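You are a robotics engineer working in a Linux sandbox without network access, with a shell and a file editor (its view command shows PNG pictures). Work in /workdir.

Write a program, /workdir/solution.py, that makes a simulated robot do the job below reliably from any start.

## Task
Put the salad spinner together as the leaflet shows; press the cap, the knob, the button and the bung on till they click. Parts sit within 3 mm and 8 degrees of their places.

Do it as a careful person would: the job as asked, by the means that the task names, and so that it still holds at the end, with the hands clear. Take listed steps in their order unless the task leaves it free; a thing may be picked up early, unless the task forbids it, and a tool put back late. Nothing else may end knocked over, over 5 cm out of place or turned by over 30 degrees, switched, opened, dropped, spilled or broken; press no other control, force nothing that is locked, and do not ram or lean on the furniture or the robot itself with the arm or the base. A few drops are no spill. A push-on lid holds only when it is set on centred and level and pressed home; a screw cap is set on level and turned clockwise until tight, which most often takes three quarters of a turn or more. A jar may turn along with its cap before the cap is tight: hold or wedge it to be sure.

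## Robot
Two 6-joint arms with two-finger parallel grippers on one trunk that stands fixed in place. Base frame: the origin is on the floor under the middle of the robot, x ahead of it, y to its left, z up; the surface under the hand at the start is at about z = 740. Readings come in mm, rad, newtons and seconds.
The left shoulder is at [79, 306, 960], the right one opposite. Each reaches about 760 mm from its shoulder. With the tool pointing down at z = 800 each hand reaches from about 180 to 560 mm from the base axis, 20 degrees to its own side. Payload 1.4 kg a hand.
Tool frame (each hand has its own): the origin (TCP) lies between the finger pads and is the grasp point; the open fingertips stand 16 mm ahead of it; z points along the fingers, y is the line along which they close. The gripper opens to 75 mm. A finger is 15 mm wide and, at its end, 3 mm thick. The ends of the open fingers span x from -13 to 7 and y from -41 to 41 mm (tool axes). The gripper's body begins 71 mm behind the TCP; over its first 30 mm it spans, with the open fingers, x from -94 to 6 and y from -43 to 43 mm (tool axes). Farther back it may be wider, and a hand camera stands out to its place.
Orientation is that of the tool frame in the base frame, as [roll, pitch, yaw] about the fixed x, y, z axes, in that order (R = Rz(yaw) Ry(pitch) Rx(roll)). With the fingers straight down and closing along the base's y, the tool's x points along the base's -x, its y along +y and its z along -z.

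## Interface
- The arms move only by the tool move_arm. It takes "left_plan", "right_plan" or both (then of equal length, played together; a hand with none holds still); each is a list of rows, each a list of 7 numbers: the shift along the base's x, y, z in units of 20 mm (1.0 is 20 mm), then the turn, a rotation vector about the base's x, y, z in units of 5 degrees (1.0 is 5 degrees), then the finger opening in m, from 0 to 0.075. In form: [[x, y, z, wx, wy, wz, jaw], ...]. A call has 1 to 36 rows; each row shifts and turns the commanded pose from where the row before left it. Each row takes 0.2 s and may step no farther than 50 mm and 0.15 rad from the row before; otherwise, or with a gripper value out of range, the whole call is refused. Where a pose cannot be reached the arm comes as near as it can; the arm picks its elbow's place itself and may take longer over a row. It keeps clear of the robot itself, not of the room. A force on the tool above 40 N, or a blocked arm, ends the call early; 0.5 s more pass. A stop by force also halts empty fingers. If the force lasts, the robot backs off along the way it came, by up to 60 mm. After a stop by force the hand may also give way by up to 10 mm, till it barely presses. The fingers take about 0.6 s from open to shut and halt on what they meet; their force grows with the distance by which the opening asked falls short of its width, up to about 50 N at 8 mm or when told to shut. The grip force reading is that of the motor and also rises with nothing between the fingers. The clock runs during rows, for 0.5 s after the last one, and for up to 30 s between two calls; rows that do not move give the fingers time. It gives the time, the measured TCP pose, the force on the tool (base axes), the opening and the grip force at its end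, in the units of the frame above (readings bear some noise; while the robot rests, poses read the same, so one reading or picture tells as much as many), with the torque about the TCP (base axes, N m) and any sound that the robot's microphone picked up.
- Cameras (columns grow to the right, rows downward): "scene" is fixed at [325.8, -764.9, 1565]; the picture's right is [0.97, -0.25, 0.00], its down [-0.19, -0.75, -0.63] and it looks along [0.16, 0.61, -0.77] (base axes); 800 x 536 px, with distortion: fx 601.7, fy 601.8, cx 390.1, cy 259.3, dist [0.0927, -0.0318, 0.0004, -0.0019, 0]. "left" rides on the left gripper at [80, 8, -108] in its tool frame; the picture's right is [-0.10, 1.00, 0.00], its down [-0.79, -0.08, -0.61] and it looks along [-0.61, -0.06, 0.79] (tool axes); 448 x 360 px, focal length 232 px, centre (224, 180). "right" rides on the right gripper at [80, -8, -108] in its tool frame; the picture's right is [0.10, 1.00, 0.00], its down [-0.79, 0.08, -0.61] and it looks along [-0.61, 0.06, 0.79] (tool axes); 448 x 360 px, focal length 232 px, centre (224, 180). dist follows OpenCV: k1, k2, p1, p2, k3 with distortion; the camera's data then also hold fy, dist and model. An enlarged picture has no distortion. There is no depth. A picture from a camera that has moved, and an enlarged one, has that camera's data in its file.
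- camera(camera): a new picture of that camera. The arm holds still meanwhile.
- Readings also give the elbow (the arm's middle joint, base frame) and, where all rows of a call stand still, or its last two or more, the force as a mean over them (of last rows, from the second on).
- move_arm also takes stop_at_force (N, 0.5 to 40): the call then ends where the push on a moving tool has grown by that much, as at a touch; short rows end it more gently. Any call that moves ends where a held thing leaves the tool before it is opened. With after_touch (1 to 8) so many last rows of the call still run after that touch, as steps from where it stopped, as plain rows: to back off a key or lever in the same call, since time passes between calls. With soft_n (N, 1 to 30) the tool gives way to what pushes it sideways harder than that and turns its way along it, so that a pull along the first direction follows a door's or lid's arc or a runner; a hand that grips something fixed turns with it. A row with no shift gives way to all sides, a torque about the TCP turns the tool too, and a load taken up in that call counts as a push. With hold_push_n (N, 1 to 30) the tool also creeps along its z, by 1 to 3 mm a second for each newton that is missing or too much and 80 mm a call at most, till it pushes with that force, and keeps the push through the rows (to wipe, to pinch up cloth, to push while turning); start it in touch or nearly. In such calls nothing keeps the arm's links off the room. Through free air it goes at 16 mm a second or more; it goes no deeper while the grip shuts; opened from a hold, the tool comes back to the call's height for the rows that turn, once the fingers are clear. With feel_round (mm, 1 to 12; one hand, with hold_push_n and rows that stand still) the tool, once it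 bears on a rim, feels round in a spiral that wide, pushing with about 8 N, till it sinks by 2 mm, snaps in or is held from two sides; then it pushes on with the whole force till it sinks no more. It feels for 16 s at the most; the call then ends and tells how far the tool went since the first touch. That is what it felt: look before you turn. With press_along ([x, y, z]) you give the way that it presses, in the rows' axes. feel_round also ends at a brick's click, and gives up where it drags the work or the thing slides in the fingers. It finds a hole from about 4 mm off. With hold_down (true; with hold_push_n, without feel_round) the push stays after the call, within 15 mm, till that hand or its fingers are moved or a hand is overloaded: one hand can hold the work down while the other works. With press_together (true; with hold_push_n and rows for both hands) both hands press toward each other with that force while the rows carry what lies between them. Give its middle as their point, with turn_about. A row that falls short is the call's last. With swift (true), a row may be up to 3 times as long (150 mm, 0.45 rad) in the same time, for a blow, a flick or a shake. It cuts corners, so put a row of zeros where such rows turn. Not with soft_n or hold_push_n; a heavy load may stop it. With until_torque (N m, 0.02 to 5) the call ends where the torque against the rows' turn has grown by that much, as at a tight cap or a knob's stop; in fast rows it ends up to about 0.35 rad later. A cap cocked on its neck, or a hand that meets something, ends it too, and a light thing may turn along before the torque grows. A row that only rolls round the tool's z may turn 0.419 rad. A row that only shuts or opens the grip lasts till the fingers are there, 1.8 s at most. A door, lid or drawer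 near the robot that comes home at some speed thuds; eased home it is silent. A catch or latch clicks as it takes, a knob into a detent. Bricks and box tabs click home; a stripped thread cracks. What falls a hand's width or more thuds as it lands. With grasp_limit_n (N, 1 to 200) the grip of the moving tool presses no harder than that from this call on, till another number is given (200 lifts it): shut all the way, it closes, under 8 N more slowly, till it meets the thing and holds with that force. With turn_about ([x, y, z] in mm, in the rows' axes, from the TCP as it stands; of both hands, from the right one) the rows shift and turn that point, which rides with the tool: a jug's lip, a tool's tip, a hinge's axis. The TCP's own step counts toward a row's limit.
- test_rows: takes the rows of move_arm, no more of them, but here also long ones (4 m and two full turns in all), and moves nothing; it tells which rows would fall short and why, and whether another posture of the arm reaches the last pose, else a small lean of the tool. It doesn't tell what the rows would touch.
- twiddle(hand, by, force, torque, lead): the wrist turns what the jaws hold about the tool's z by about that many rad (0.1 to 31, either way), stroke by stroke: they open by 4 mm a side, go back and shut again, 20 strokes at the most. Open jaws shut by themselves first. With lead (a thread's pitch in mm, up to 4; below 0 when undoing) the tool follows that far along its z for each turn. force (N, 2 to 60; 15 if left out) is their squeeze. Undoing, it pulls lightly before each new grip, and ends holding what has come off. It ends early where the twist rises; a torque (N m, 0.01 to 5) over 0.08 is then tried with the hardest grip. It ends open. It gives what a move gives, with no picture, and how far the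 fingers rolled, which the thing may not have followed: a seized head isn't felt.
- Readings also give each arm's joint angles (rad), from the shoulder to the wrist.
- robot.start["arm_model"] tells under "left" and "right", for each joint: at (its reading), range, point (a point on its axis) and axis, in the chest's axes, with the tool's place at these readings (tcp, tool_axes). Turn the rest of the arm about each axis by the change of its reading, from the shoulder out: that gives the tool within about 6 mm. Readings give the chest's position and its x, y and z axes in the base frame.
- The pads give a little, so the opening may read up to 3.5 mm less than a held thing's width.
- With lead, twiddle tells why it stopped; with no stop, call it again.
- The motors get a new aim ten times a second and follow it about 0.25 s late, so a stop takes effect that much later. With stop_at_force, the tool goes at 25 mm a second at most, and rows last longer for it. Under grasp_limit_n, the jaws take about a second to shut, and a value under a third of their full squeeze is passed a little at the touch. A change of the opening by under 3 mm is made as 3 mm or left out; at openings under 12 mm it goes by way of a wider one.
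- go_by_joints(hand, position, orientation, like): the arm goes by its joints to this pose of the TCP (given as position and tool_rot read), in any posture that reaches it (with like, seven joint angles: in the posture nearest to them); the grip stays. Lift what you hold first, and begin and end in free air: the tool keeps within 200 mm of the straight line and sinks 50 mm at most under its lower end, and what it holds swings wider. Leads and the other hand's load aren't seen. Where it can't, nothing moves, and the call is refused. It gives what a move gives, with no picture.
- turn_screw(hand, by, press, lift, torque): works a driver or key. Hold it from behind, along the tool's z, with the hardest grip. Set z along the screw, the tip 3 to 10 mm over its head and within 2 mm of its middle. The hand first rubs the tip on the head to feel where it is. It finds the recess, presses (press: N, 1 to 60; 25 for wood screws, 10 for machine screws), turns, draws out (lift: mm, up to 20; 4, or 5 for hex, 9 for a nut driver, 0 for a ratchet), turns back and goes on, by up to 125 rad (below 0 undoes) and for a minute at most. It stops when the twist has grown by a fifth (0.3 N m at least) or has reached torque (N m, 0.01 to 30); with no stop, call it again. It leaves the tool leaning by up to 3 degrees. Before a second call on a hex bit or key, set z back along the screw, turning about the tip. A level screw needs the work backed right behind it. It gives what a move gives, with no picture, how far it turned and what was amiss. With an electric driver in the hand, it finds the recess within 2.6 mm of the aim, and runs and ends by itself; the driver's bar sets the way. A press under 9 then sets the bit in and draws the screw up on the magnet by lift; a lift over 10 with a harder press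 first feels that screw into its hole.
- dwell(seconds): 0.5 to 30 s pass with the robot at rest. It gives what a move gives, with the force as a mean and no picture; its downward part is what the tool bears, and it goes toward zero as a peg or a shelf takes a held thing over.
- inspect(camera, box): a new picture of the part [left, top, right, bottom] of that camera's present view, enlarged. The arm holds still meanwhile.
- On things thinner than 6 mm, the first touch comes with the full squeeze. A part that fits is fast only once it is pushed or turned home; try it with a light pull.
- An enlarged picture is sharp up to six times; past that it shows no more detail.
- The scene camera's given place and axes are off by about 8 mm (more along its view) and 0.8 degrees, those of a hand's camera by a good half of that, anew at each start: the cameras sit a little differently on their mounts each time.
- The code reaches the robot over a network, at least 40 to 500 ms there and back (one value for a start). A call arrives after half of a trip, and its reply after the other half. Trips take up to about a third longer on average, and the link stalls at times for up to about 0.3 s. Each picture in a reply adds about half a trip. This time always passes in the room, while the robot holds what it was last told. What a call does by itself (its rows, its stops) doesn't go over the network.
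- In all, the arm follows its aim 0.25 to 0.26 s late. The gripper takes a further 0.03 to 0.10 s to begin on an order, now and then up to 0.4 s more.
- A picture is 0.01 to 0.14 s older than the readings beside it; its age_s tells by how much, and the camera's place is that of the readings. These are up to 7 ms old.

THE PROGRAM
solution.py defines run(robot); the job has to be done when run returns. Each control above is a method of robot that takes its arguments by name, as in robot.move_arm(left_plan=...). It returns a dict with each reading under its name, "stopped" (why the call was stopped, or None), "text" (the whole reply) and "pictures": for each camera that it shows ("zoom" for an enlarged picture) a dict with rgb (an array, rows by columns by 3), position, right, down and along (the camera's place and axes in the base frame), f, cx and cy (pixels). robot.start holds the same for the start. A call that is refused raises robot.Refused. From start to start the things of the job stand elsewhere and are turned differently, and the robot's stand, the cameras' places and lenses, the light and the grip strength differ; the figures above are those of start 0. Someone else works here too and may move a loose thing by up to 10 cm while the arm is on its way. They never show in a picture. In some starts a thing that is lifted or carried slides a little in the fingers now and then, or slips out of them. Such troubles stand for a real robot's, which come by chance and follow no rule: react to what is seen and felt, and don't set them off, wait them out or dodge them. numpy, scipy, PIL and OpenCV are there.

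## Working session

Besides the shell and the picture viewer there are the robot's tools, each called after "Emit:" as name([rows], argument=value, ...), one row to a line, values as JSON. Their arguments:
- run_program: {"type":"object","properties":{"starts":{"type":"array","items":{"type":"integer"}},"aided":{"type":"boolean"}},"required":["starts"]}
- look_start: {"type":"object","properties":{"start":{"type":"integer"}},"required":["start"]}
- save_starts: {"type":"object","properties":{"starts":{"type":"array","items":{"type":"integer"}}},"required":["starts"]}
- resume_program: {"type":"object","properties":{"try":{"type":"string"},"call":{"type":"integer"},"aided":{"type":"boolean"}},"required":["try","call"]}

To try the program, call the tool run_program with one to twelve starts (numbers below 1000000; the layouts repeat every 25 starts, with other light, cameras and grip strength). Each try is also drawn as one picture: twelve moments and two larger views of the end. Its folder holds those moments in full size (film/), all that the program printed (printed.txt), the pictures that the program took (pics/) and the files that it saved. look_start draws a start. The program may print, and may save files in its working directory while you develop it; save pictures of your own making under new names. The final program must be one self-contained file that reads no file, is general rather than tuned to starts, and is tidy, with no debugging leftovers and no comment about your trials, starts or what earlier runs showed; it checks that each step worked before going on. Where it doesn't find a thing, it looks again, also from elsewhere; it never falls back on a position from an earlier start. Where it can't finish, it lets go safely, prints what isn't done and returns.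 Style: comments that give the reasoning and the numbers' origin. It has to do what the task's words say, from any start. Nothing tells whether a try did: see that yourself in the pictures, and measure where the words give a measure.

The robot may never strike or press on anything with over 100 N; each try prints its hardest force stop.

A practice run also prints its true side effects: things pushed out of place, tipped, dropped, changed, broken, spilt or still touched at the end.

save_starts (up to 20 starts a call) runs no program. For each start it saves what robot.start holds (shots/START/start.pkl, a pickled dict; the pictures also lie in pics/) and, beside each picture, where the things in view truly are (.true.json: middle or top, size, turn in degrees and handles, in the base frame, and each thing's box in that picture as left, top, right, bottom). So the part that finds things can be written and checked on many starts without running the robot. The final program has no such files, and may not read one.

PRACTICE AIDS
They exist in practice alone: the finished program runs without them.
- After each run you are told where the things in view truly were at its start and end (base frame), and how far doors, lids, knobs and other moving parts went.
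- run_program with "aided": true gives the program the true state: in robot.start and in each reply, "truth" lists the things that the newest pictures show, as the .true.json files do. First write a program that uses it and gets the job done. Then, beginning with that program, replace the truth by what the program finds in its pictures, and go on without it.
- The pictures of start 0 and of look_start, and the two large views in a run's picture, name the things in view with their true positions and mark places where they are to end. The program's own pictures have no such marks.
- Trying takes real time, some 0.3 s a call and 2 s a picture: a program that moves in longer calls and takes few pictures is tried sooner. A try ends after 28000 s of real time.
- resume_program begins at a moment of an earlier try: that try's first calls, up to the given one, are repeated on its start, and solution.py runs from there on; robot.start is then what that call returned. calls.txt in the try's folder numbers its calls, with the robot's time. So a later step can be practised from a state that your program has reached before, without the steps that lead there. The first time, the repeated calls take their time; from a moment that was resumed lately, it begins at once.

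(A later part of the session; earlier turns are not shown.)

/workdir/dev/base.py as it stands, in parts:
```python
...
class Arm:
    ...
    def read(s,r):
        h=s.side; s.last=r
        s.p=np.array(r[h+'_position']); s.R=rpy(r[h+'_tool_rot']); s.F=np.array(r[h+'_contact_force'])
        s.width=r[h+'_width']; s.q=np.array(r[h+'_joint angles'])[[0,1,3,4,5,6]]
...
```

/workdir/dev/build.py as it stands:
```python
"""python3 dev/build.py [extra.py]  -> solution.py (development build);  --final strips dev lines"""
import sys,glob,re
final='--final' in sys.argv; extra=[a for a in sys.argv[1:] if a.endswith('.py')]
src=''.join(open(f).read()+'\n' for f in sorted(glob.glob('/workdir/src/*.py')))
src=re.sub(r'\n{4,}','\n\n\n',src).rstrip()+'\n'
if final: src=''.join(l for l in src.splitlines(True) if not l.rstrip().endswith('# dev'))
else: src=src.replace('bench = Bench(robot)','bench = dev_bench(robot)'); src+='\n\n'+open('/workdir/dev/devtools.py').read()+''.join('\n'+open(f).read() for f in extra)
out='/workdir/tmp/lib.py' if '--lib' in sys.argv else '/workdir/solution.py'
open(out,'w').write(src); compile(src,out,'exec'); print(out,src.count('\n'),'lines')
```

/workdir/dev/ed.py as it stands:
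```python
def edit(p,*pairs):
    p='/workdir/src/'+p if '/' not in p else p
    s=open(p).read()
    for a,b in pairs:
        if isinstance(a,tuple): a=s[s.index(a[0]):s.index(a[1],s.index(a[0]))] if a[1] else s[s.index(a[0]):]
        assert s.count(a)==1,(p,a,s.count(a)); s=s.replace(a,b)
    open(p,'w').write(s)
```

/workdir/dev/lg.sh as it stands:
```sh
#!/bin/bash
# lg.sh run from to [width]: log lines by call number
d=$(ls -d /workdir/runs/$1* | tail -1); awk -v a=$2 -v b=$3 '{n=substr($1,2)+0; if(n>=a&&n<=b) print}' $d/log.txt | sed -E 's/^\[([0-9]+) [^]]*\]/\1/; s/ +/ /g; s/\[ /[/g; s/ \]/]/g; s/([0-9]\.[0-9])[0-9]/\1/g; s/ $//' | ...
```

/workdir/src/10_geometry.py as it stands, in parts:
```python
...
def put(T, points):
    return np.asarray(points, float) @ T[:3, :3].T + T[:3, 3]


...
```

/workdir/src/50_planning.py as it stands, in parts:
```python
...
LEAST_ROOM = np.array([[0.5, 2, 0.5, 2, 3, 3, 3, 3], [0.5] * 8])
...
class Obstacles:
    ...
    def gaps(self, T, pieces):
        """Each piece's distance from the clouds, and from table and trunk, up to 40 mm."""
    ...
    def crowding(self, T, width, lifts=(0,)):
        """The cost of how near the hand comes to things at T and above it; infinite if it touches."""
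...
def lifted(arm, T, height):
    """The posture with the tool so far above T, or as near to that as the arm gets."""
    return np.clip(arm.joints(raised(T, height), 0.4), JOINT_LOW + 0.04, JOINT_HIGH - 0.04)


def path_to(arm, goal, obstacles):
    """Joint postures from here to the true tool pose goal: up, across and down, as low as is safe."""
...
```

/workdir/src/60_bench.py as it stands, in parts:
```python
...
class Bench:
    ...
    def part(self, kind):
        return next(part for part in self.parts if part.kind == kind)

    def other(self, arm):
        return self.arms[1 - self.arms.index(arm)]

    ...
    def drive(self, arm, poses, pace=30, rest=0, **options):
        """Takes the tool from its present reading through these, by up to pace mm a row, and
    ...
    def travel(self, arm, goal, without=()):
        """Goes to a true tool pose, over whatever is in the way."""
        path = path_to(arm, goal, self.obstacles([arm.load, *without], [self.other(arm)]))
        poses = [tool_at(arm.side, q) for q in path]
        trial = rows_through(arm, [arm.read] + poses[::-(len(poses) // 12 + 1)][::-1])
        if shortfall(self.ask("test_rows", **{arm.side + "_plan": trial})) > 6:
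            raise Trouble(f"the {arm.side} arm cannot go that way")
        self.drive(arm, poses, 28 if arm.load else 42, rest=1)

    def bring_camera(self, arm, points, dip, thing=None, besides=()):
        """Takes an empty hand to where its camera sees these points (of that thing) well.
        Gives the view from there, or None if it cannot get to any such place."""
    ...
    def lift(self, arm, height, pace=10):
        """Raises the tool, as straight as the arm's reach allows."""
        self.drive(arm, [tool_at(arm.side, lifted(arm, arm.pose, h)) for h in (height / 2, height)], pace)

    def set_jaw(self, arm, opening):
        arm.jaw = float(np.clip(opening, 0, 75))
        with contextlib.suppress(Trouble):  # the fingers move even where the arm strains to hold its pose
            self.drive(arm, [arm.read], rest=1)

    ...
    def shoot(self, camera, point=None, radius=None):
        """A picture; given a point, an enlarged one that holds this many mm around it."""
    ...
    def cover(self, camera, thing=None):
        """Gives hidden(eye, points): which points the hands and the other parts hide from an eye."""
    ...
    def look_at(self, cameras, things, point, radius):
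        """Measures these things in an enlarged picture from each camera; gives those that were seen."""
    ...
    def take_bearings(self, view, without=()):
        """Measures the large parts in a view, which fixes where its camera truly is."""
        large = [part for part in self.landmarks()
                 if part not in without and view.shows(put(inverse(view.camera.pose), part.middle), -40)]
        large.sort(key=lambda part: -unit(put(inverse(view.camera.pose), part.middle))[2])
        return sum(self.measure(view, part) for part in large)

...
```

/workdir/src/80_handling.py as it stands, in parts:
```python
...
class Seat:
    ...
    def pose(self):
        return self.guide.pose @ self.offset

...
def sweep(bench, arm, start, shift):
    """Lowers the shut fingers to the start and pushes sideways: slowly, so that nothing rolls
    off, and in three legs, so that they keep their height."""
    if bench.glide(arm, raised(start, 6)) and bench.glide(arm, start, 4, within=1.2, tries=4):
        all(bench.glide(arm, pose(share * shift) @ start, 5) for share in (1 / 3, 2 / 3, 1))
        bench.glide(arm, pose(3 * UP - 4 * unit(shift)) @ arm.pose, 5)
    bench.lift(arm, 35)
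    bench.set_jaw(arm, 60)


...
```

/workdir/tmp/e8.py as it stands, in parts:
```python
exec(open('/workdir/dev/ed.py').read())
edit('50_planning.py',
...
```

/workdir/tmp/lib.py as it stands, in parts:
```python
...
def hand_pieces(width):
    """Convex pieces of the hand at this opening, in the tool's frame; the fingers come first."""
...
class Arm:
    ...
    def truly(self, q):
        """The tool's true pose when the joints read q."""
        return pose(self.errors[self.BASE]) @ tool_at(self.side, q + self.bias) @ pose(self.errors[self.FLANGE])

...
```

```bash
cd /workdir; cat src/75_searching.py; cat tmp/r.py; cat dev/slip.py
```

```text
# ======================================================================================
# Looking round
# ======================================================================================


def survey(bench):
    """Finds the boards and the parts, and learns on the way how the arms differ from their readings."""
    large = [part for part in bench.parts if part.shape.large]
    for arm in bench.arms:
        bench.park(arm)
    view = bench.shoot(bench.scene)
    spot(bench, view, large)
    slopes = board_slopes(bench, view)
    for arm in bench.arms:
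        base = ARM_BASE[arm.side]
        near = sorted((part.middle for part in large if part.known), key=lambda middle: norm(middle - base))
        aim = np.mean(near[:2] or [(450, base[1] / 2, BOARD_Z)], axis=0)
        checks = 0
        # Four postures that between them turn every joint: (heading, lean, distance, opening).
        for heading, lean, far, opening in (0, 5, 340, 75), (45, 20, 300, 40), (-40, 10, 320, 75), (10, 42, 330, 55):
            T = leaning(bearing_of(arm.side, aim) + np.sign(base[1]) * heading * DEG, lean * DEG)
            eye = T @ arm.camera.local
            T[:3, 3] = aim - eye[:3, 3] - far * unit(eye[:3, :3] @ [0, -0.2, 1])  # just over the fingers
            T[2, 3], arm.jaw = max(T[2, 3], 910), opening  # 70 mm above the tallest part
            if np.isfinite(strain(arm, T)):
                with contextlib.suppress(Trouble):
                    bench.travel(arm, T)
            if checks < 3:
                checks += bench.check_fingers(arm)
            view = bench.shoot(arm.camera)
            if bench.take_bearings(view):
                slopes += board_slopes(bench, view)
            spot(bench, view, large)
        bench.park(arm)
    if not search(bench, large):
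        raise Trouble("not all of the large parts are to be seen")
    find_boards(bench, slopes)
    view = bench.shoot(bench.scene)
    for thing in bench.boards + large:
        bench.measure(view, thing)
    for part in large:
        settle(bench, part)
    search(bench, bench.parts)  # what is not found now may show once the large parts are gone


def search(bench, parts):
    """Looks for those of the parts that are not known; tells whether all have been found.

    The cameras first look from where they are. Then a hand takes its camera to wherever the
    table has been seen least, beginning near where a lost part was last."""
    grid = MAP[::12, ::12].reshape(-1, 3)
    grid = grid[bench.in_area(grid)]
    grid[:, 2] = bench.ground(grid + 1000 * UP) + 8
    unseen = np.ones(len(grid))
    for part in parts:
        if not part.known and part.pose[2, 3]:
            unseen += 12 * np.exp(-0.5 * (norm(grid[:, :2] - part.middle[:2]) / 80) ** 2)
    neighbours = cdist(grid, grid) < 70

    def look(view, worth):
        spot(bench, view, parts)
        eye = view.camera.pose
        seen = view.shows(put(inverse(eye), grid), 12) & ~bench.cover(view.camera)(eye[:3, 3], grid)
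        # Under half a pixel to the mm, a small part is easily missed.
        unseen[seen] *= 1 - worth * ramp(view.f / norm(grid[seen] - eye[:3, 3]), 0.25, 0.6)

    for arm in bench.arms:
        if not all(part.known for part in parts) and bench.in_area(arm.pose[:3, 3]):
            look(bench.shoot(arm.camera), 0.6)
    for turn in range(12):
        if all(part.known for part in parts):
            return True
        if turn % 6 == 0:
            for arm in bench.arms:
                bench.park(arm)
            view = bench.shoot(bench.scene)
            bench.take_bearings(view)
            look(view, 0.8)
            continue
        patch = neighbours[np.argmax(neighbours @ unseen ** 2)]
        patch &= unseen > 0.5 * unseen[patch].max()
        for arm in bench.nearest_arms(grid[patch].mean(0)):
            bench.park(bench.other(arm))
            if view := bench.bring_camera(arm, grid[patch], 70 * DEG):
                look(view, 0.85)
                break
        unseen[patch] *= 0.5
    return all(part.known for part in parts)


def examine(bench, part):
    """Judges how a small part lies from three sides: from one, that is easily mistaken."""
    points, radius, sightings, cameras = put(part.pose, part.shape.cloud[::7]), part.shape.size + 25, [], [bench.scene]

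    def sight(camera):
        part.known = False  # its own colour is to count as unexplained
        sightings.append(Sighting(bench, bench.shoot(camera, part.middle, radius), part.kind, part.middle))
        part.known = True

    for arm in bench.nearest_arms(part.middle):
        bench.park(bench.other(arm))
        for dip in 45 * DEG, 60 * DEG:
            if bench.bring_camera(arm, points, dip, part, [unit(part.middle - seen.eye[:3, 3]) for seen in sightings]):
                sight(arm.camera)
        if sightings:
            cameras.insert(0, arm.camera)
            break
    sight(bench.scene)
    sightings = [seen for seen in sightings if seen.sure]
    readings = [part.pose] + [seen.pose for seen in sightings]
    readings += [T @ part.shape.flip for T in readings[1:] if part.kind not in REVERSIBLE]
    ranks = [sum(seen.judge(T)[0] for seen in sightings) for T in readings]
    DEV.note("EXAMINE", part.kind, *[f"t{tilt_of(T) / DEG:.0f}:{r:.1f}" for T, r in zip(readings, ranks)])  # dev
    if max(ranks) > ranks[0] + 0.15:
        part.reset(readings[np.argmax(ranks)], spread(6, 5))
    if not bench.look_at(cameras, [part], part.middle, radius):
        part.lose()
        raise Trouble(f"the {part.name} is not where it seemed to be")
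    if not part.parent:
        settle(bench, part)


def check_work(bench, cameras):
    """Makes sure of where the bowl is, with all that is on it: someone may have moved it.
    Tells whether it has been seen."""
    bowl = bench.part("bowl")
    work = [part for part in bench.landmarks() if part.rides_on(bowl)][::-1]
    views = []
    for camera in cameras:
        views.append(bench.shoot(camera))
        if sum(bench.measure(views[-1], part) for part in work):
            return True
    DEV.note("WORK MOVED?")  # dev
    for view in views:
        before = bench.belief.cov.copy()
        bowl.doubt(spread((40, 40, 0.2), (0.2, 0.2, 20)))  # it may have been moved by up to 100 mm
        fits = {part: bench.fit(view, part) for part in work}
        best = max(work, key=lambda part: fits[part].match * fits[part].good)
        if fits[best].good and fits[best].match > 0.6:
            bench.learn_from(fits[best], best)
            for part in work[::-1]:
                if part.kind in LEAFLET_YAW:
                    part.local = inverse(part.parent.pose) @ best_spins(view, part.shape, part.pose)[0]
                    part.doubt(spread(0, (0, 0, 5)))
                bench.measure(view, part)
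            return True
        bench.belief.cov = before
    return False


def follow_crank(bench, cameras):
    """The wheel spins at a touch; its pin, or the knob on that, shows how it stands."""
    wheel, knob = bench.part("wheel"), bench.part("knob")
    if not (wheel.known and wheel.rides_on(bench.part("bowl"))):
        return
    crank, shape = (knob, knob.shape) if knob.parent is wheel else (wheel, CRANK_PIN)
    views = [bench.shoot(camera, wheel.middle + 25 * UP, 65) for camera in cameras]
    hiders, cov = [bench.hider(camera, crank) for camera in cameras], np.diag(spread(2, 0.3) ** 2)

    def merit(spin):
        """The mm of edges that are found beyond the 60 % that the wheel's own may pass for."""
        T = wheel.pose @ spin @ pose((CRANK_X, 0, 25))
        fits = [Fit(view, shape, inverse(view.camera.pose) @ T, cov, hidden, starts=1)
                for view, hidden in zip(views, hiders)]
        return sum((fit.match - 0.6) * fit.length for fit in fits if fit.count >= 8)

    here = merit(SPINS[0])
    DEV.note("CRANK here", here)  # dev
    if here < 5:
        merits = [merit(spin) for spin in SPINS]
        DEV.note("CRANK best", np.argmax(merits) * 10, max(merits))  # dev
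        if max(merits) > max(here + 10, 5):
            wheel.local = wheel.local @ SPINS[np.argmax(merits)]
            wheel.doubt(spread(0, (0, 0, 7)))
            for view in views:
                bench.measure(view, crank)


def review(bench, parts=()):
    """Measures the lid and these parts on it afresh, from above and from low down; gives what was seen."""
    bowl, lid, cameras = bench.part("bowl"), bench.part("lid"), [bench.scene]
    for arm in bench.nearest_arms(lid.middle):
        bench.park(bench.other(arm))
        if bench.bring_camera(arm, put(lid.pose, lid.shape.cloud[::40]), 30 * DEG, lid):
            cameras.append(arm.camera)
            break
    check_work(bench, cameras)
    follow_crank(bench, cameras)
    lid.doubt(spread(2, (1.5, 1.5, 1)))
    seen = bench.look_at(cameras, [lid, bowl, *parts], lid.middle, 110)
    if not seen >= set(parts):  # the hand may be in the scene camera's way
        for arm in bench.arms:
            bench.park(arm)
        seen |= bench.look_at([bench.scene], [lid, bowl, *parts], lid.middle, 110)
    return seen
RESUME='x'
def dev_bench(robot):
    global FIRST
    ck,n={True:('036_start167/ck/1013_knob.pkl',1043),False:('036_start166/ck/0766_planet.pkl',793)}[robot.start['time']>1200]
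    b,FIRST=restore(robot,ck); DEV.n=n
    for arm in b.arms: arm.take_reading(robot.start); arm.jaw=0 if arm.width<1 else 75
    leaflet(b)[FIRST-1].part.lose()
    return b
"""stress test: parts are let fall on the way, each at most once"""
_ask2=Bench.ask; SLIPPED=set(); RNG=None; SLIP_P=0.55
def _slippy(b,control,**k):
    global RNG
    if RNG is None: RNG=np.random.default_rng(int(abs(b.robot.start['left_position'][1]*10)+abs(b.robot.start['right_position'][2]*7))+1)
    if control=='move_arm':
        for arm in b.arms:
            rows=k.get(arm.side+'_plan')
            if rows and arm.load and len(rows)>=14 and id(arm.load) not in SLIPPED and np.abs(np.array(rows)[:,:2].sum(0)).max()>3:
                SLIPPED.add(id(arm.load))
                if RNG.random()<SLIP_P:
                    n=int(RNG.integers(1,min(14,len(rows)-3))); w=(arm.width+9)/1000
                    rows=rows[:n]+[r[:6]+[w] for r in rows[n:n+2]]+[[0]*6+[w]]*2+[[0]*7]
                    DEV.note('DROPPING',arm.load.kind,'row',n)
                    r=_ask2(b,control,**{**k,arm.side+'_plan':rows})
                    if r.get('truth') is not None:
                        t=b.robot.camera(camera='scene').get('truth',[]); DEV.n+=1
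                        DEV.note('DROPPED',[(x['centre'],x.get('tilt')) for x in t if TRUE.get(x['name'])==arm.load.kind])
                    return r
    return _ask2(b,control,**k)
Bench.ask=_slippy
```

```bash
cd /workdir; grep -n "travel(\|\.jaw" src/*.py | cut -c1-170; cat src/30_belief.py | sed -n '/^class Arm/,$p'
```

```text
src/30_belief.py:151:        self.jaw = 75.0  # the opening asked for
src/50_planning.py:332:    pieces = hand_pieces(round(arm.width if arm.load else arm.jaw))
src/60_bench.py:9:    return [[*map(float, step_to(b, a) / spread(20, 5)), arm.jaw / 1000] for a, b in itertools.pairwise(poses)]
src/60_bench.py:114:    def travel(self, arm, goal, without=()):
src/60_bench.py:126:        arm.jaw, obstacles = 75, self.obstacles()
src/60_bench.py:131:                self.travel(arm, goal)
src/60_bench.py:148:            self.travel(arm, pose(25 * away) @ arm.pose)
src/60_bench.py:171:        arm.jaw = float(np.clip(opening, 0, 75))
src/60_bench.py:181:                self.travel(arm, goal)
src/75_searching.py:25:            T[2, 3], arm.jaw = max(T[2, 3], 910), opening  # 70 mm above the tallest part
src/75_searching.py:28:                    bench.travel(arm, T)
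src/80_handling.py:71:    arm.jaw = grip.width + 2 * min(gaps[:2] if part.kind in ("planet", "bung") else gaps, key=lambda gap: (
src/80_handling.py:74:    over = min(np.linspace(over, 25, 4), key=lambda height: obstacles.crowding(goal, arm.jaw, [height]) - 0.05 * height)
src/80_handling.py:75:    bench.travel(arm, arm.truly(lifted(arm, goal, over)))
src/80_handling.py:81:    room = bench.obstacles([part]).gaps(goal, hand_pieces(round(arm.jaw))) - LEAST_ROOM
src/80_handling.py:129:    bench.travel(arm, arm.truly(lifted(arm, goal @ inverse(part.local), 22)))
src/80_handling.py:163:    arm.jaw, before = 0, part.middle
src/80_handling.py:164:    bench.travel(arm, arm.truly(lifted(arm, start, 30)))
src/80_handling.py:195:        arm.jaw = 0
src/80_handling.py:196:        bench.travel(arm, arm.truly(lifted(arm, start, 30)))
src/80_handling.py:319:        bench.travel(arm, arm.truly(lifted(arm, self.tool(0), high)))
src/80_handling.py:330:            bench.travel(arm, arm.truly(lifted(arm, self.tool(0), high)))
src/90_job.py:30:            if arm.jaw == 0 and arm.width > 0.8:
class Arm:
    """An arm's readings, and the model of where its tool truly is.

    The truth differs from the readings by an offset in each joint, a sag that grows with
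    the joint's lever arm, gear play, a shift of the arm's base, a shift of the fingers on
    the flange, and a small rest that changes as the arm travels. The sizes below are those
    that the hand cameras show when they look at the same things from many postures."""

    OFFSET, SAG, PLAY, BASE, FLANGE, REST = (slice(0, 6), slice(6, 12), slice(12, 18),
                                             slice(18, 21), slice(21, 24), slice(24, 30))
    BACKLASH = np.array([0.08, 0, 0, 0, 0.12, 0.07]) * DEG
    PLAY_SIGMA = np.array([0.04, 0.02, 0.02, 0.04, 0.06, 0.05]) * DEG
    REST_SIGMA = spread(0.7, 0.13)
    # Friction keeps each joint so far behind its aim, as the readings after small steps show. The
    # first three joints also slip by as much at random, so only half of their lag is made up for.
    LAG, MADE_UP = np.array([1.2, 4.8, 3.3, 11, 8.6, 12]) / 1000, np.array([0.6, 0.6, 0.6, 1, 1, 1])

    def __init__(self, belief, side, start):
        self.belief, self.side, self.errors = belief, side, np.zeros(30)
        self.slot = belief.join(self, np.r_[
            np.array([0.4, 1, 1.7, 2.5, 1.2, 1.7]) * DEG, np.array([0, 0.6, 1.2, 0.8, 0.8, 0]) * DEG,
            self.PLAY_SIGMA, [9, 6, 6], [1, 0.7, 1], self.REST_SIGMA])
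        self.read, self.load, self.lash, self.lag, self.aim = None, None, np.zeros(6), np.zeros(6), np.zeros(6)
        self.take_reading(start)
        self.jaw = 75.0  # the opening asked for
        # The hand cameras sit some 4 mm and 0.4 degrees off their stated mounts.
        self.camera = Camera(belief, side, start["pictures"][side], spread(4.5, 0.4), self)

    def take_reading(self, reply):
        self.width, self.force = reply[self.side + "_width"], np.array(reply[self.side + "_contact_force"])
        self.take_pose(pose(reply[self.side + "_position"],
                            Rotation.from_euler("xyz", reply[self.side + "_tool_rot"]).as_matrix()))

    def take_pose(self, read):
        q = joints_for(self.side, read)
        if self.read is not None:
            self.lash = np.clip(self.lash - (q - self.q), -self.BACKLASH, self.BACKLASH)
            step = step_to(read, self.read)
            self.forget(self.PLAY, np.maximum(np.abs(q - self.q) - 0.001, 0) / 0.006, self.PLAY_SIGMA)
            self.forget(self.REST, np.full(6, norm(step[:3]) / 200 + norm(step[3:]) / 0.8), self.REST_SIGMA)
        self.read, self.q = read, q
        self.correct(0)

    def aims(self, poses):
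        """The poses to ask for, so that the tool reads these: before a joint turns back, its aim
        has to cross the lag to the other side."""
        aims, last, q, extra, before = [], self.read, self.q, np.zeros(6), self.lag
        for T in poses:
            turn = joints_for(self.side, T) - q
            slack = np.where(np.abs(turn) > 0.001, np.sign(turn) * self.LAG - self.lag, 0) * self.MADE_UP
            self.lag, extra = np.clip(self.lag + slack + turn, -self.LAG, self.LAG), extra + slack
            aims += [nudged(end, joint_effects(self.side, at) @ extra) for end, at in ((last, q), (T, q + turn))]
            last, q = T, q + turn
        self.aim = q + before + extra
        return aims

    def review_lag(self):
        """After a short step, where the joints have got to tells as much of their lag as the forecast."""
        self.lag = np.clip((self.lag + self.aim - self.q) / 2, -self.LAG, self.LAG)

    def forget(self, part, travel, sigma):
        keep = np.exp(-travel)
        self.errors[part] *= keep
        start = self.slot.start
        self.belief.fade(slice(start + part.start, start + part.stop), keep, sigma * np.sqrt(1 - keep ** 2))

    def loosen(self, share=1.0):
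        """Allows that the tool is farther off than the model has it, as under a push."""
        self.belief.fade(slice(self.slot.start + self.REST.start, self.slot.stop), 1.0, 3 * share * self.REST_SIGMA)

    def correct(self, step):
        self.errors += step
        self.effects = joint_effects(self.side, self.q)
        # Lever arms of the hand's weight, which acts near the wrist, in units of its reach.
        weight = lever(self.read[:3, :3] @ [-30, 0, -120]) @ self.effects
        self.levers = weight[2] / [1, 400, 400, 120, 60, 1]
        e = self.errors
        self.bias = e[self.OFFSET] + e[self.SAG] * self.levers + e[self.PLAY] + self.lash
        self.pose = nudged(self.truly(self.q), e[self.REST])

    def truly(self, q):
        """The tool's true pose when the joints read q."""
        return pose(self.errors[self.BASE]) @ tool_at(self.side, q + self.bias) @ pose(self.errors[self.FLANGE])

    def joints(self, T, least_bend=0.0):
        """The joints' readings at a true tool pose, or at a stack of them."""
        T = pose(-self.errors[self.BASE]) @ T @ pose(-self.errors[self.FLANGE])
        return joints_for(self.side, T, least_bend) - self.bias

    def frame(self):
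        J = np.zeros((6, len(self.belief.cov)))
        J[:, self.slot] = np.c_[self.effects, self.effects * self.levers, self.effects, np.eye(6, 3),
                                both(self.pose[:3, :3])[:, :3], np.eye(6)]
        return self.pose, J
```

```bash
cd /workdir; cp -r src tmp/src_037; cat > tmp/e.py <<'EOF'
exec(open('/workdir/dev/ed.py').read())
edit('60_bench.py',
('''    def travel(self, arm, goal, without=()):
        """Goes to a true tool pose, over whatever is in the way."""
        path = path_to(arm, goal, self.obstacles([arm.load, *without], [self.other(arm)]))
''','''    def travel(self, arm, goal, jaw=None):
        """Goes to a true tool pose, over whatever is in the way, and arrives with this opening.
        The fingers open on the way, unless they lack the room for that where they set out."""
        obstacles, jaw = self.obstacles([arm.load], [self.other(arm)]), arm.jaw if jaw is None else jaw
        if jaw < arm.width + 3 or obstacles.gaps(arm.pose, hand_pieces(round(jaw))).min() > 6:
            arm.jaw = jaw
        path = path_to(arm, goal, obstacles)
'''),
('''        self.drive(arm, poses, 28 if arm.load else 42, rest=1)
''','''        self.drive(arm, poses, 28 if arm.load else 42, rest=1)
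        if arm.jaw != jaw:
            self.set_jaw(arm, jaw)
'''),
("        arm.jaw, obstacles = 75, self.obstacles()\n","        obstacles = self.obstacles()\n"),
("""                self.travel(arm, goal)
                if self.other(arm).load:""","""                self.travel(arm, goal, 75)
                if self.other(arm).load:"""))
edit('75_searching.py',
("            T[2, 3], arm.jaw = max(T[2, 3], 910), opening  # 70","            T[2, 3] = max(T[2, 3], 910)  # 70"),
("bench.travel(arm, T)","bench.travel(arm, T, opening)"))
edit('80_handling.py',
("    arm.jaw = grip.width + 2 * min(gaps[:2]","    jaw = grip.width + 2 * min(gaps[:2]"),
("obstacles.crowding(goal, arm.jaw, [height])","obstacles.crowding(goal, jaw, [height])"),
("    bench.travel(arm, arm.truly(lifted(arm, goal, over)))","    bench.travel(arm, arm.truly(lifted(arm, goal, over)), jaw)"),
("gaps(goal, hand_pieces(round(arm.jaw))) - LEAST_ROOM","gaps(goal, hand_pieces(round(jaw))) - LEAST_ROOM"),
("""    bench.lift(arm, 35)
    bench.set_jaw(arm, 60)
""","""    bench.lift(arm, 35)
"""),
("""    arm.jaw, before = 0, part.middle
    bench.travel(arm, arm.truly(lifted(arm, start, 30)))
    bench.take_bearings(bench.shoot(arm.camera))
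    if not bench.look_at([arm.camera, bench.scene], [part], part.middle, part.shape.size + 14):
""","""    before, points = part.middle, put(part.pose, part.shape.cloud[::7])
    bench.travel(arm, arm.truly(lifted(arm, start, 30)), 0)
    bench.take_bearings(bench.shoot(arm.camera))
    # Under the lid's brim it may be out of sight; a shove needs no more than the place seen last.
    hidden = bench.cover(arm.camera, part)(arm.camera.pose[:3, 3], points).mean() > 0.4
    if not (bench.look_at([arm.camera, bench.scene], [part], part.middle, part.shape.size + 14) or hidden):
"""),
("""        arm.jaw = 0
        bench.travel(arm, arm.truly(lifted(arm, start, 30)))
""","""        bench.travel(arm, arm.truly(lifted(arm, start, 30)), 0)
"""))
EOF
python3 tmp/e.py; python3 dev/build.py --lib; cat dev/shovemap.py; sed -n '/^def restore/,/^def /p' dev/devtools.py
```

```text
/workdir/tmp/lib.py 2820 lines
"""where round the spinner a small part can be shoved: python3 dev/shovemap.py ck"""
import sys,glob
exec(open('/workdir/tmp/lib.py').read()); DEV.quiet=True
b,i=restore(object(),sys.argv[1]); seat=leaflet(b)[i-1]; p=seat.part; bowl=b.part('bowl').pose[:3,3]; rng=np.random.default_rng(0)
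print(p.kind,bowl)
ob=b.obstacles([p]); tree=cKDTree(ob.points)
for a in range(-90,91,30) if len(sys.argv)<3 else eval(sys.argv[2]):
    out=[]; t0=time.time()
    for r in (0,110,135,165):
        T0=about(2,rng.uniform(0,6.3))@about(1,rng.choice(resting_tilts(p.kind)[:-1]))
        for rr in [r] if r else range(75,110,2):
            at=bowl+rr*np.array([np.cos(a*DEG),np.sin(a*DEG),0]); T=T0.copy(); T[:3,3]=at-T[:3,:3]@p.shape.middle
            c=put(T,p.shape.cloud); T[2,3]+=ob.floor(c).max()-c[:,2].min()
            if tree.query(put(T,p.shape.cloud))[0].min()>2: break
        p.reset(T,spread(1,1)); p.known=True
        try:
            arm,start,shift=plan_shove(b.arms,p,ob); out.append(f'{rr}:{arm.side[0]}({shift[0]:.0f},{shift[1]:.0f})')
        except Trouble:
            c=taking_cost(b.arms,p,ob,40); out.append(f'{rr}:NONE/grip{c:.0f}')
    print(a,*[f'{o:18}' for o in out],f'{(time.time()-t0)/4:.0f}s',flush=True)
def restore(robot,path):
    import glob
    with open(sorted(glob.glob('/workdir/runs/'+path))[0],'rb') as f:
        u=_U(f); u.robot=robot; b,DEV.n,extra=u.load()
    return b,extra
def truth_of(kind):
```

```bash
cd /workdir; python3 dev/build.py tmp/r.py
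```

```text
/workdir/solution.py 2829 lines
```

Emit:
resume_program(try="036_start166", call=793, aided=true)

```text
start 166: the program ran to its end; ended at 1805 s after 515 calls; force stops 0; side effects: none; picture: runs/038_start166/film.png
truly, at the start (base frame, mm): spinner bowl middle [508.0, 40.0, 790.0], turned -90.0 degrees; spinner basket middle [652.0, 366.0, 787.0], turned -22.0 degrees; drive plate middle [430.0, 256.0, 785.0], turned -90.0 degrees; spinner lid middle [570.0, -283.0, 761.0], turned -90.0 degrees; small gear middle [658.0, -114.0, 757.0], turned 46.0 degrees; planet gear middle [587.0, -106.0, 757.0], turned -154.0 degrees; planet gear middle [469.0, -80.0, 755.0], turned 75.0 degrees; planet gear middle [376.0, -91.0, 757.0], turned 56.0 degrees; crank wheel middle [344.0, -353.0, 767.0], turned 97.0 degrees; spacer collar middle [492.0, -156.0, 752.0], turned 34.0 degrees; brake plunger middle [672.0, 202.0, 759.0], turned -99.0 degrees; centre cap middle [381.0, -178.0, 755.0], turned 127.0 degrees; crank knob middle [657.0, 120.0, 751.0], turned -44.0 degrees; brake button middle [443.0, 385.0, 759.0], turned -1.0 degrees; bung middle [373.0, 466.0, 759.0], turned 140.0 degrees; gear board middle [508.0, -238.0, 744.0], turned -90.0 degrees
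truly, at the end (base frame, mm): spinner bowl middle [409.0, 61.0, 790.0], turned -91.0 degrees; spinner lid middle [409.0, 63.0, 846.0], turned -88.0 degrees; crank wheel middle [409.0, 63.0, 864.0], turned -138.0 degrees; spacer collar middle [409.0, 63.0, 885.0], turned 57.0 degrees; centre cap middle [410.0, 63.0, 898.0], turned 146.0 degrees; crank knob middle [384.0, 40.0, 894.0], turned -141.0 degrees; brake button middle [407.0, 136.0, 861.0], turned -80.0 degrees; bung middle [411.0, -10.0, 858.0], turned 72.0 degrees; checked napkin middle [437.0, -521.0, 765.0], its own corners [[418.0, -581.0, 741.0], [520.0, -509.0, 742.0], [496.0, -581.0, 787.0], [345.0, -535.0, 741.0]], 17% lying open
The salad spinner is put together.
```

```bash
cd /workdir; cat runs/038_start166/printed.txt | head -20; dev/lg.sh 038_start166 793 1400 170 | grep -E "=====|TROUBLE|WORK|ENTRY|CAUGHT|SHOVE|EXAMINE|MET|END|stopped|spent"
```

```text
The salad spinner is put together.
793 spent {} cpu 1 rss 92
812 EXAMINE planet t89:5.0 t89:5.0 t89:5.0 t91:2.3 t91:2.8
814 SHOVE planet [440.1 -15.6 754.5] right [77.7 28.3 0.] [0.1 0.8 -0.5] [-0.9 -0.0 -0.4] 9.58111791414587
840 EXAMINE planet t90:2.5 t90:2.4 t90:1.3
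842 ===== planet right from [485. 18. 755.] t90 lean 54>50 w 14 drop 8.0 cost 10.2/10.2
881 spent {'camera': (11, 8), 'inspect': (30, 26), 'test_rows': (11, 21), 'move_arm': (36, 103)} cpu 42 rss 248
881 ===== wheel right from [330. -355. 769.] t8 lean 21>20 w 24 drop 1.0 cost 1.0/1.0
933 CAUGHT
943 spent {'camera': (14, 10), 'inspect': (51, 46), 'test_rows': (15, 25), 'move_arm': (70, 194)} cpu 48 rss 248
943 ===== collar right from [481. -158. 753.] t0 lean 25>25 w 22 drop 6.0 cost 1.7/1.7
992 spent {'camera': (17, 12), 'inspect': (71, 64), 'test_rows': (20, 34), 'move_arm': (91, 260)} cpu 57 rss 248
992 ===== cap right from [370. -180. 756.] t0 lean 25>24 w 24 drop 0.0 cost 0.9/0.9
1048 spent {'camera': (20, 13), 'inspect': (91, 80), 'test_rows': (26, 39), 'move_arm': (118, 353)} cpu 65 rss 248
1059 EXAMINE knob t83:5.7 t83:5.7 t83:5.7 t97:2.3 t97:2.4
1061 ===== knob left from [647. 116. 751.] t83 lean 43>39 w 22.8 drop 0.0 cost 2.7/2.7
1132 spent {'camera': (25, 16), 'inspect': (116, 98), 'test_rows': (33, 45), 'move_arm': (165, 511)} cpu 77 rss 257
1132 ===== plunger left from [662. 199. 759.] t0 lean 40>40 w 12 drop 5.0 cost 2.1/2.1
1186 spent {'camera': (28, 18), 'inspect': (136, 113), 'test_rows': (38, 49), 'move_arm': (191, 576)} cpu 83 rss 257
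1186 ===== button left from [435. 383. 759.] t0 lean 15>15 w 30 drop 0.0 cost 0.4/0.4
1240 spent {'camera': (31, 20), 'inspect': (156, 128), 'test_rows': (43, 53), 'move_arm': (217, 636)} cpu 90 rss 257
1240 ===== bung left from [365. 465. 760.] t0 lean 5>5 w 12.6 drop 0.0 cost 1.2/1.2
1298 spent {'camera': (33, 21), 'inspect': (175, 146), 'test_rows': (46, 58), 'move_arm': (251, 750)} cpu 96 rss 257
1306 END wheel True [0.6 0.3 0.4]
1306 END cap True [0.1 0. 0.0]
1306 END knob True [0.8 -0.0 0.1]
1306 END button True [1.0 -0.8 0.5]
1306 END bung True [0.0 0.0 0.5]
1306 END lid tilt 0.3404229487900935 [1.8 -1.3 0.5]
```

Emit:
resume_program(try="036_start167", call=1043, aided=true)

```text
start 167: the program ran to its end; ended at 2031 s after 579 calls; force stops 1, the hardest at 40 N; side effects: sp wheel was dropped, not set down; sp lid was dropped, not set down; sp basket was dropped, not set down; picture: runs/039_start167/film.png
truly, at the start (base frame, mm): spinner bowl middle [508.0, 140.0, 790.0], turned -90.0 degrees; spinner basket middle [576.0, 493.0, 787.0], turned -88.0 degrees; drive plate middle [425.0, 364.0, 785.0], turned -88.0 degrees; spinner lid middle [570.0, -183.0, 761.0], turned -90.0 degrees; small gear middle [630.0, -39.0, 757.0], turned 83.0 degrees; planet gear middle [598.0, 17.0, 756.0], turned -59.0 degrees; planet gear middle [461.0, 19.0, 755.0], turned -35.0 degrees; planet gear middle [329.0, -122.0, 754.0], turned 110.0 degrees; crank wheel middle [403.0, -249.0, 768.0], turned -162.0 degrees; spacer collar middle [428.0, -69.0, 752.0], turned -157.0 degrees; brake plunger middle [577.0, 260.0, 751.0], turned 119.0 degrees; centre cap middle [378.0, -98.0, 755.0], turned -90.0 degrees; crank knob middle [689.0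, 209.0, 751.0], turned -15.0 degrees; brake button middle [441.0, 536.0, 759.0], turned -88.0 degrees; bung middle [376.0, 491.0, 759.0], turned -118.0 degrees; gear board middle [508.0, -138.0, 744.0], turned -90.0 degrees
truly, at the end (base frame, mm): spinner bowl middle [411.0, 165.0, 790.0], turned -88.0 degrees; spinner lid middle [411.0, 166.0, 846.0], turned -80.0 degrees; crank wheel middle [412.0, 166.0, 864.0], turned -125.0 degrees; spacer collar middle [411.0, 166.0, 885.0], turned -165.0 degrees; centre cap middle [411.0, 166.0, 898.0], turned -39.0 degrees; crank knob middle [392.0, 138.0, 894.0], turned -74.0 degrees; brake button middle [398.0, 237.0, 861.0], turned -168.0 degrees; bung middle [424.0, 94.0, 858.0], turned 144.0 degrees; checked napkin middle [437.0, -421.0, 765.0], its own corners [[418.0, -481.0, 741.0], [520.0, -409.0, 742.0], [496.0, -481.0, 787.0], [345.0, -435.0, 741.0]], 17% lying open
Fitting the bung: the left arm was stopped: stopped in row 3 (left hand): the force on the tool passed its limit at 40 N (the readings are from after the stop); the commanded pose is now the measured one.
The salad spinner is put together.
```

```bash
cd /workdir; dev/lg.sh 039_start167 1043 1700 170 | grep -E "=====|TROUBLE|WORK|ENTRY|CAUGHT|SHOVE|EXAMINE|MET|END|stopped|spent"; n=$(dev/lg.sh 039_start167 1043 1700 170 | grep TROUBLE | tail -1 | cut -d' ' -f1); dev/lg.sh 039_start167 $((n-30)) $((n+8)) 150
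```

```text
1043 spent {} cpu 1 rss 92
1054 EXAMINE knob t83:3.9 t83:5.2 t83:5.1 t97:2.4 t97:2.4
1056 SHOVE knob [537.6 182.9 750.4] left [22.5 -39.0 0.] [-0.1 -0.3 -0.9] [0.3 -0.8 0.3] 1.323824588543731
1080 EXAMINE knob t83:7.3 t82:7.4 t83:7.4 t83:7.4 t98:3.1 t97:3.1 t97:3.2
1082 SHOVE knob [555.0 147.1 750.5] left [9.3 53.2 0.] [-0.0 -0.2 -0.9] [0.1 0.9 -0.2] 2.307522990033334
1106 EXAMINE knob t83:7.9 t82:7.9 t82:7.9 t82:7.9 t98:3.0 t98:3.3 t98:3.1
1108 SHOVE knob [560.1 185.1 750.5] left [-22.5 39.0 0.] [0.1 -0.4 -0.9] [-0.5 0.7 -0.4] 1.505416514272863
1132 EXAMINE knob t82:2.4 t84:2.5 t96:1.3
1134 ===== knob REST [379.4 -206.2 759.4] t90 left from [534. 209. 751.] t83 lean 20>22 w 22.8 drop 0.0 cost 5.2/13.2
1155 MET SOMETHING 3.384752971380885
1158 ===== knob right from [406. -205. 759.] t84 lean 14>70 w 22.8 drop 0.0 cost 1.8/1.8
1212 ENTRY FAILED
1252 ENTRY FAILED
1281 ENTRY FAILED
1303 ENTRY FAILED
1360 spent {'camera': (20, 10), 'inspect': (104, 121), 'test_rows': (18, 38), 'move_arm': (175, 930)} cpu 100 rss 262
1360 ===== plunger left from [574. 260. 752.] t0 lean 20>20 w 12 drop 5.0 cost 1.9/1.9
1415 spent {'camera': (23, 11), 'inspect': (124, 134), 'test_rows': (23, 46), 'move_arm': (202, 995)} cpu 114 rss 262
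1415 ===== button left from [441. 535. 759.] t0 lean 20>20 w 30 drop 0.0 cost 0.5/0.5
1469 spent {'camera': (26, 13), 'inspect': (144, 145), 'test_rows': (28, 50), 'move_arm': (228, 1065)} cpu 122 rss 262
1469 ===== bung left from [376. 490. 760.] t0 lean 5>5 w 12.6 drop 0.0 cost 1.1/1.1
1508 move l 3 [-2.8 -0.9 -1.1] -> [421.8 97. 878.3] F [-1.9 1.1 0.1] w 11.5 53.4 stopped in row 3 (left hand): the force on the tool passed its limit at 40 N (the reading
1509 TROUBLE the left arm was stopped: stopped in row 3 (left hand): the force on the tool passed its limit at 40 N (the readings are from after the stop); the commanded 
1527 EXAMINE bung t0:8.4 t1:8.4 t0:8.4 t0:8.4 t179:6.1 t180:5.7 t180:5.6
1529 ===== bung left from [377. 490. 760.] t0 lean 0>3 w 12.6 drop 0.0 cost 1.1/1.1
1602 spent {'camera': (34, 17), 'inspect': (190, 180), 'test_rows': (38, 66), 'move_arm': (297, 1332)} cpu 155 rss 263
1620 END wheel True [0.8 0.0 0.2]
1620 END cap True [0.0 -0.0 0.0]
1620 END knob True [0.5 -0. 0.1]
1620 END button True [0.0 -0.1 0.2]
1620 END bung True [0.0 -0.1 0.1]
1620 END lid tilt 0.3538201165660454 [0.7 -2.2 0.2]
1479 move l 3 [-0.0 -0.2 -7.4] -> [374. 488.2 778.5] F [-1.1 -0.4 0.7] w 25.9 0.0
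1480 move l 3 [-0.0 -0.2 -4.6] -> [374. 487.9 773.9] F [-2.2 -0.3 0.8] w 25.9 0.1
1480 at grasp, off [0.0 0.1 0.0 0.1 -0.1 -0.0]
1481 move l 2 [0. 0. 0.] -> [374.2 488.2 773.9] F [2.2 0.6 4.8] w 11.5 52.9
1482 move l 6 [-2.3 -2.7 25.2] -> [372.4 487. 794.7] F [1.5 0.4 -2.] w 11.5 53.0
1483 fit left px5.5 bung m0.8 n216 s0.1 ok d [0. 0.1 0.1] [0.2 0.7 -0.0]
1483 in hand [-0.1 0.0 -0.1 -0.5 0.5 0.0]
1485 move l 24 [48.4 -389.6 158.7] -> [421.4 95.6 956.9] F [-4. 2.9 -1.] w 11.5 52.8
1486 fit left px1.2 wheel m0.8 n91 s5.3 LOOSEALL(m0.5 s1) d [-1.5 0.6 2.2] [-0.3 -2.8 1.1]
1486 fit left px1.1 lid m0.6 n219 s4.1 ok d [1.0 0.7 -1.9] [-0.2 0.0 0.5]
1486 fit left plate not visible
1486 fit left bowl not visible
1487 fit left px5.5 bung m0.8 n216 s0.0 ok d [0.0 -0.0 -0.2] [0.1 0.2 -0.]
1489 CRANK here 27.23726745294658
1490 move l 4 [3.2 2.1 0.8] -> [422.9 98.8 954.8] F [4. -2.2 0.4] w 11.5 53.1
1490 steer 82.0 at [1.8 -1.2 80.1] slant 0.5 doubt 1.6
1492 fit left px4.0 lid m0.7 n408 s0.5 ok d [0.8 -0.5 0.0] [0.1 0.0 -0.0]
1492 fit left px5.8 bung m0.8 n194 s0.0 ok d [-0.0 0. 0.0] [-0.0 -0. 0.]
1492 fit scene px4.4 lid m0.9 n37 s20.3 LOOSEALL(m0.5 s1) d [-1.0 -0.6 0.2] [-0.4 -3.7 5.2]
1492 fit scene bung not visible
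1492 fit left px4.0 lid m0.4 n400 s2.9 BAD d [-0.1 0.1 -0.5] [0.8 0.2 -3.5]
1492 fit left px5.8 bung m0.8 n194 s0.0 ok d [-0.0 -0. 0.0] [-0.0 -0.0 0.]
1492 fit scene px4.4 lid m0.9 n37 s0.8 ok d [0.0 0.0 0.] [0.2 -0.3 0.7]
1492 fit scene bung not visible
1492 seen at [-4.4 -1.7 78.9] slant 4.0 doubt 9.5
1493 move l 7 [-1.2 2.7 -12.1] -> [421.2 102.4 944.] F [3.5 -1.7 1.2] w 11.5 53.3
1493 steer 67.1 at [-4.8 2.4 68.8] slant 0.1 doubt 8.9
1494 move l 7 [0.7 -2.5 -13.8] -> [421.7 99.2 933.8] F [-1.4 0.9 -0.1] w 11.5 52.7
1494 steer 57.0 at [-4.2 -0.7 58.6] slant 0.4 doubt 9.3
1495 move l 7 [1.6 1.6 -12.4] -> [422.4 99.6 921.7] F [-0.1 0.6 1.3] w 11.5 53.0
1495 steer 46.8 at [-3.9 -0.7 46.5] slant 0.3 doubt 9.3
1496 move l 7 [1.5 0.7 -12.3] -> [424.6 100.3 909.7] F [0.1 0. 0.8] w 11.5 53.6
1496 steer 34.7 at [-2.1 -0.5 34.5] slant 0.3 doubt 9.3
1497 move l 7 [0.5 0.6 -12.3] -> [424.2 100.2 896.9] F [-1.8 0.9 1.] w 11.5 53.3
1497 steer 22.6 at [-2.4 -0.3 21.7] slant 0.3 doubt 9.3
1498 move l 7 [1.7 0.3 -11.9] -> [426.6 101.2 885.1] F [-0.5 -0.1 1.7] w 11.5 53.0
1498 steer 10.3 at [-0.1 0.6 9.9] slant 0.4 doubt 9.2
1500 fit left px5.1 lid m0.6 n275 s6.2 LOOSEALL(m0.4 s1) d [0.2 0.1 -0.6] [0.2 2.2 -5.8]
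1500 fit left px5.1 bung m0.7 n196 s0.1 ok d [-0.0 -0.0 -0.0] [-0.0 0.0 -0.]
1500 fit scene px4.4 lid m0.7 n44 s7.7 ok d [-0.6 -0.5 0.2] [-0.0 -1.5 0.3]
1500 fit scene bung not visible
1500 fit left px5.1 lid m0.5 n299 s0.9 ok d [0.1 -0.0 -0.1] [-0.0 0.3 -0.1]
1500 fit left px5.1 bung m0.7 n196 s0.1 ok d [-0.0 -0.0 -0.0] [-0.0 0.0 -0.]
1500 fit scene px4.4 lid m0.8 n43 s1.1 ok d [0.0 0.1 0.0] [0.2 -0.2 0.0]
1500 fit scene bung not visible
1500 seen at [6.2 1.9 11.2] slant 1.9 doubt 0.2
1501 move l 4 [-11.0 -2.4 -1.5] -> [419.4 100.2 883.5] F [-3.8 2.3 -0.2] w 11.5 53.1
1501 steer 8.5 at [-1.1 2.8 9.6] slant 0.5 doubt 0.4
1503 fit left px5.0 lid m0.6 n231 s4.5 LOOSE(m0.5 s2) d [0.2 -0.0 0.1] [-0.0 1.6 -0.6]
1503 fit left px5.1 bung m0.7 n196 s0.0 ok d [-0.0 0.0 -0.0] [-0.0 0.0 0.]
1503 fit scene px4.4 lid m0.8 n39 s7.3 ok d [-0.2 0.1 0.2] [-0.0 -1.2 0.2]
1503 fit scene bung not visible
1503 fit left px5.0 lid m0.6 n231 s1.0 ok d [0.0 -0.0 -0.0] [0.0 0.2 -0.0]
1503 fit left px5.1 bung m0.7 n196 s0.0 ok d [-0.0 0.0 -0.] [-0.0 0.0 -0.]
1503 fit scene px4.4 lid m0.8 n41 s1.4 ok d [0.0 0.1 0.0] [0.1 -0.3 0.0]
1503 fit scene bung not visible
1503 seen at [-1.1 2.8 9.1] slant 0.8 doubt 0.2
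1504 move l 3 [-0.1 -2.5 -0.9] -> [418.4 99.4 883.3] F [-0.4 0.3 1.5] w 11.5 52.7
1504 steer 8.0 at [-2.0 2.0 9.1] slant 0.8 doubt 0.2
1505 move l 2 [1.5 -2.0 -1.1] -> [420.2 96.5 881.4] F [-2.7 2.3 -0.6] w 11.5 53.0
1505 steer 8.0 at [-0.2 -0.9 7.1] slant 0.6 doubt 0.3
1506 move l 2 [0.0 2.5 2.0] -> [419.3 97.8 882.1] F [-2.2 1.9 -0.8] w 11.5 52.7
1506 steer 8.0 at [-1.7 -0.4 7.7] slant 0.4 doubt 0.4
1507 move l 4 [6.2 -1.9 -3.5] -> [423.4 98.3 880.] F [-3.8 2.2 -0.9] w 11.5 52.9
1507 steer 5.8 at [2.2 -0.2 5.5] slant 0.4 doubt 0.4
1508 move l 3 [-2.8 -0.9 -1.1] -> [421.8 97. 878.3] F [-1.9 1.1 0.1] w 11.5 53.4 stopped in row 3 (left hand): the force on the tool passed its limit 
1509 move l 8 [-6.1 2.5 15.3] -> [417.2 99. 891.1] F [-0.4 -0.1 -1.4] w 11.5 53.6 stops so far: 1, the hardest at 40 N
1509 steer 18.0 at [-3.3 1.7 16.4] slant 1.2 doubt 0.5
1509 TROUBLE the left arm was stopped: stopped in row 3 (left hand): the force on the tool passed its limit at 40 N (the readings are from after the s
1511 move l 29 [-42.2 389.5 -97.4] -> [371.7 488.9 797.8] F [1. 0.4 0.9] w 11.5 53.3 stops so far: 1, the hardest at 40 N
1513 fit left px5.5 bung m0.8 n213 s0.1 ok d [-0.0 -0.0 0.2] [-0.0 -0.3 -0.]
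1514 move l 7 [0.8 -0.1 -18.9] -> [374.1 487. 779.1] F [-1.6 1. 1.2] w 11.5 53.3 stops so far: 1, the hardest at 40 N
1515 move l 4 [0.6 2.0 -6.4] -> [374.2 487.8 773.6] F [-1. -2.1 4.1] w 11.5 52.7 stops so far: 1, the hardest at 40 N
1516 move l 2 [0. 0. 0.] -> [374.4 488. 774.1] F [-0.3 0.4 0.3] w 21.4 0.0 stops so far: 1, the hardest at 40 N
1517 move l 6 [-3.3 -1.9 33.0] -> [372.6 487.2 800.4] F [0.2 -0.2 -1.1] w 21.4 0.0 stops so far: 1, the hardest at 40 N
```

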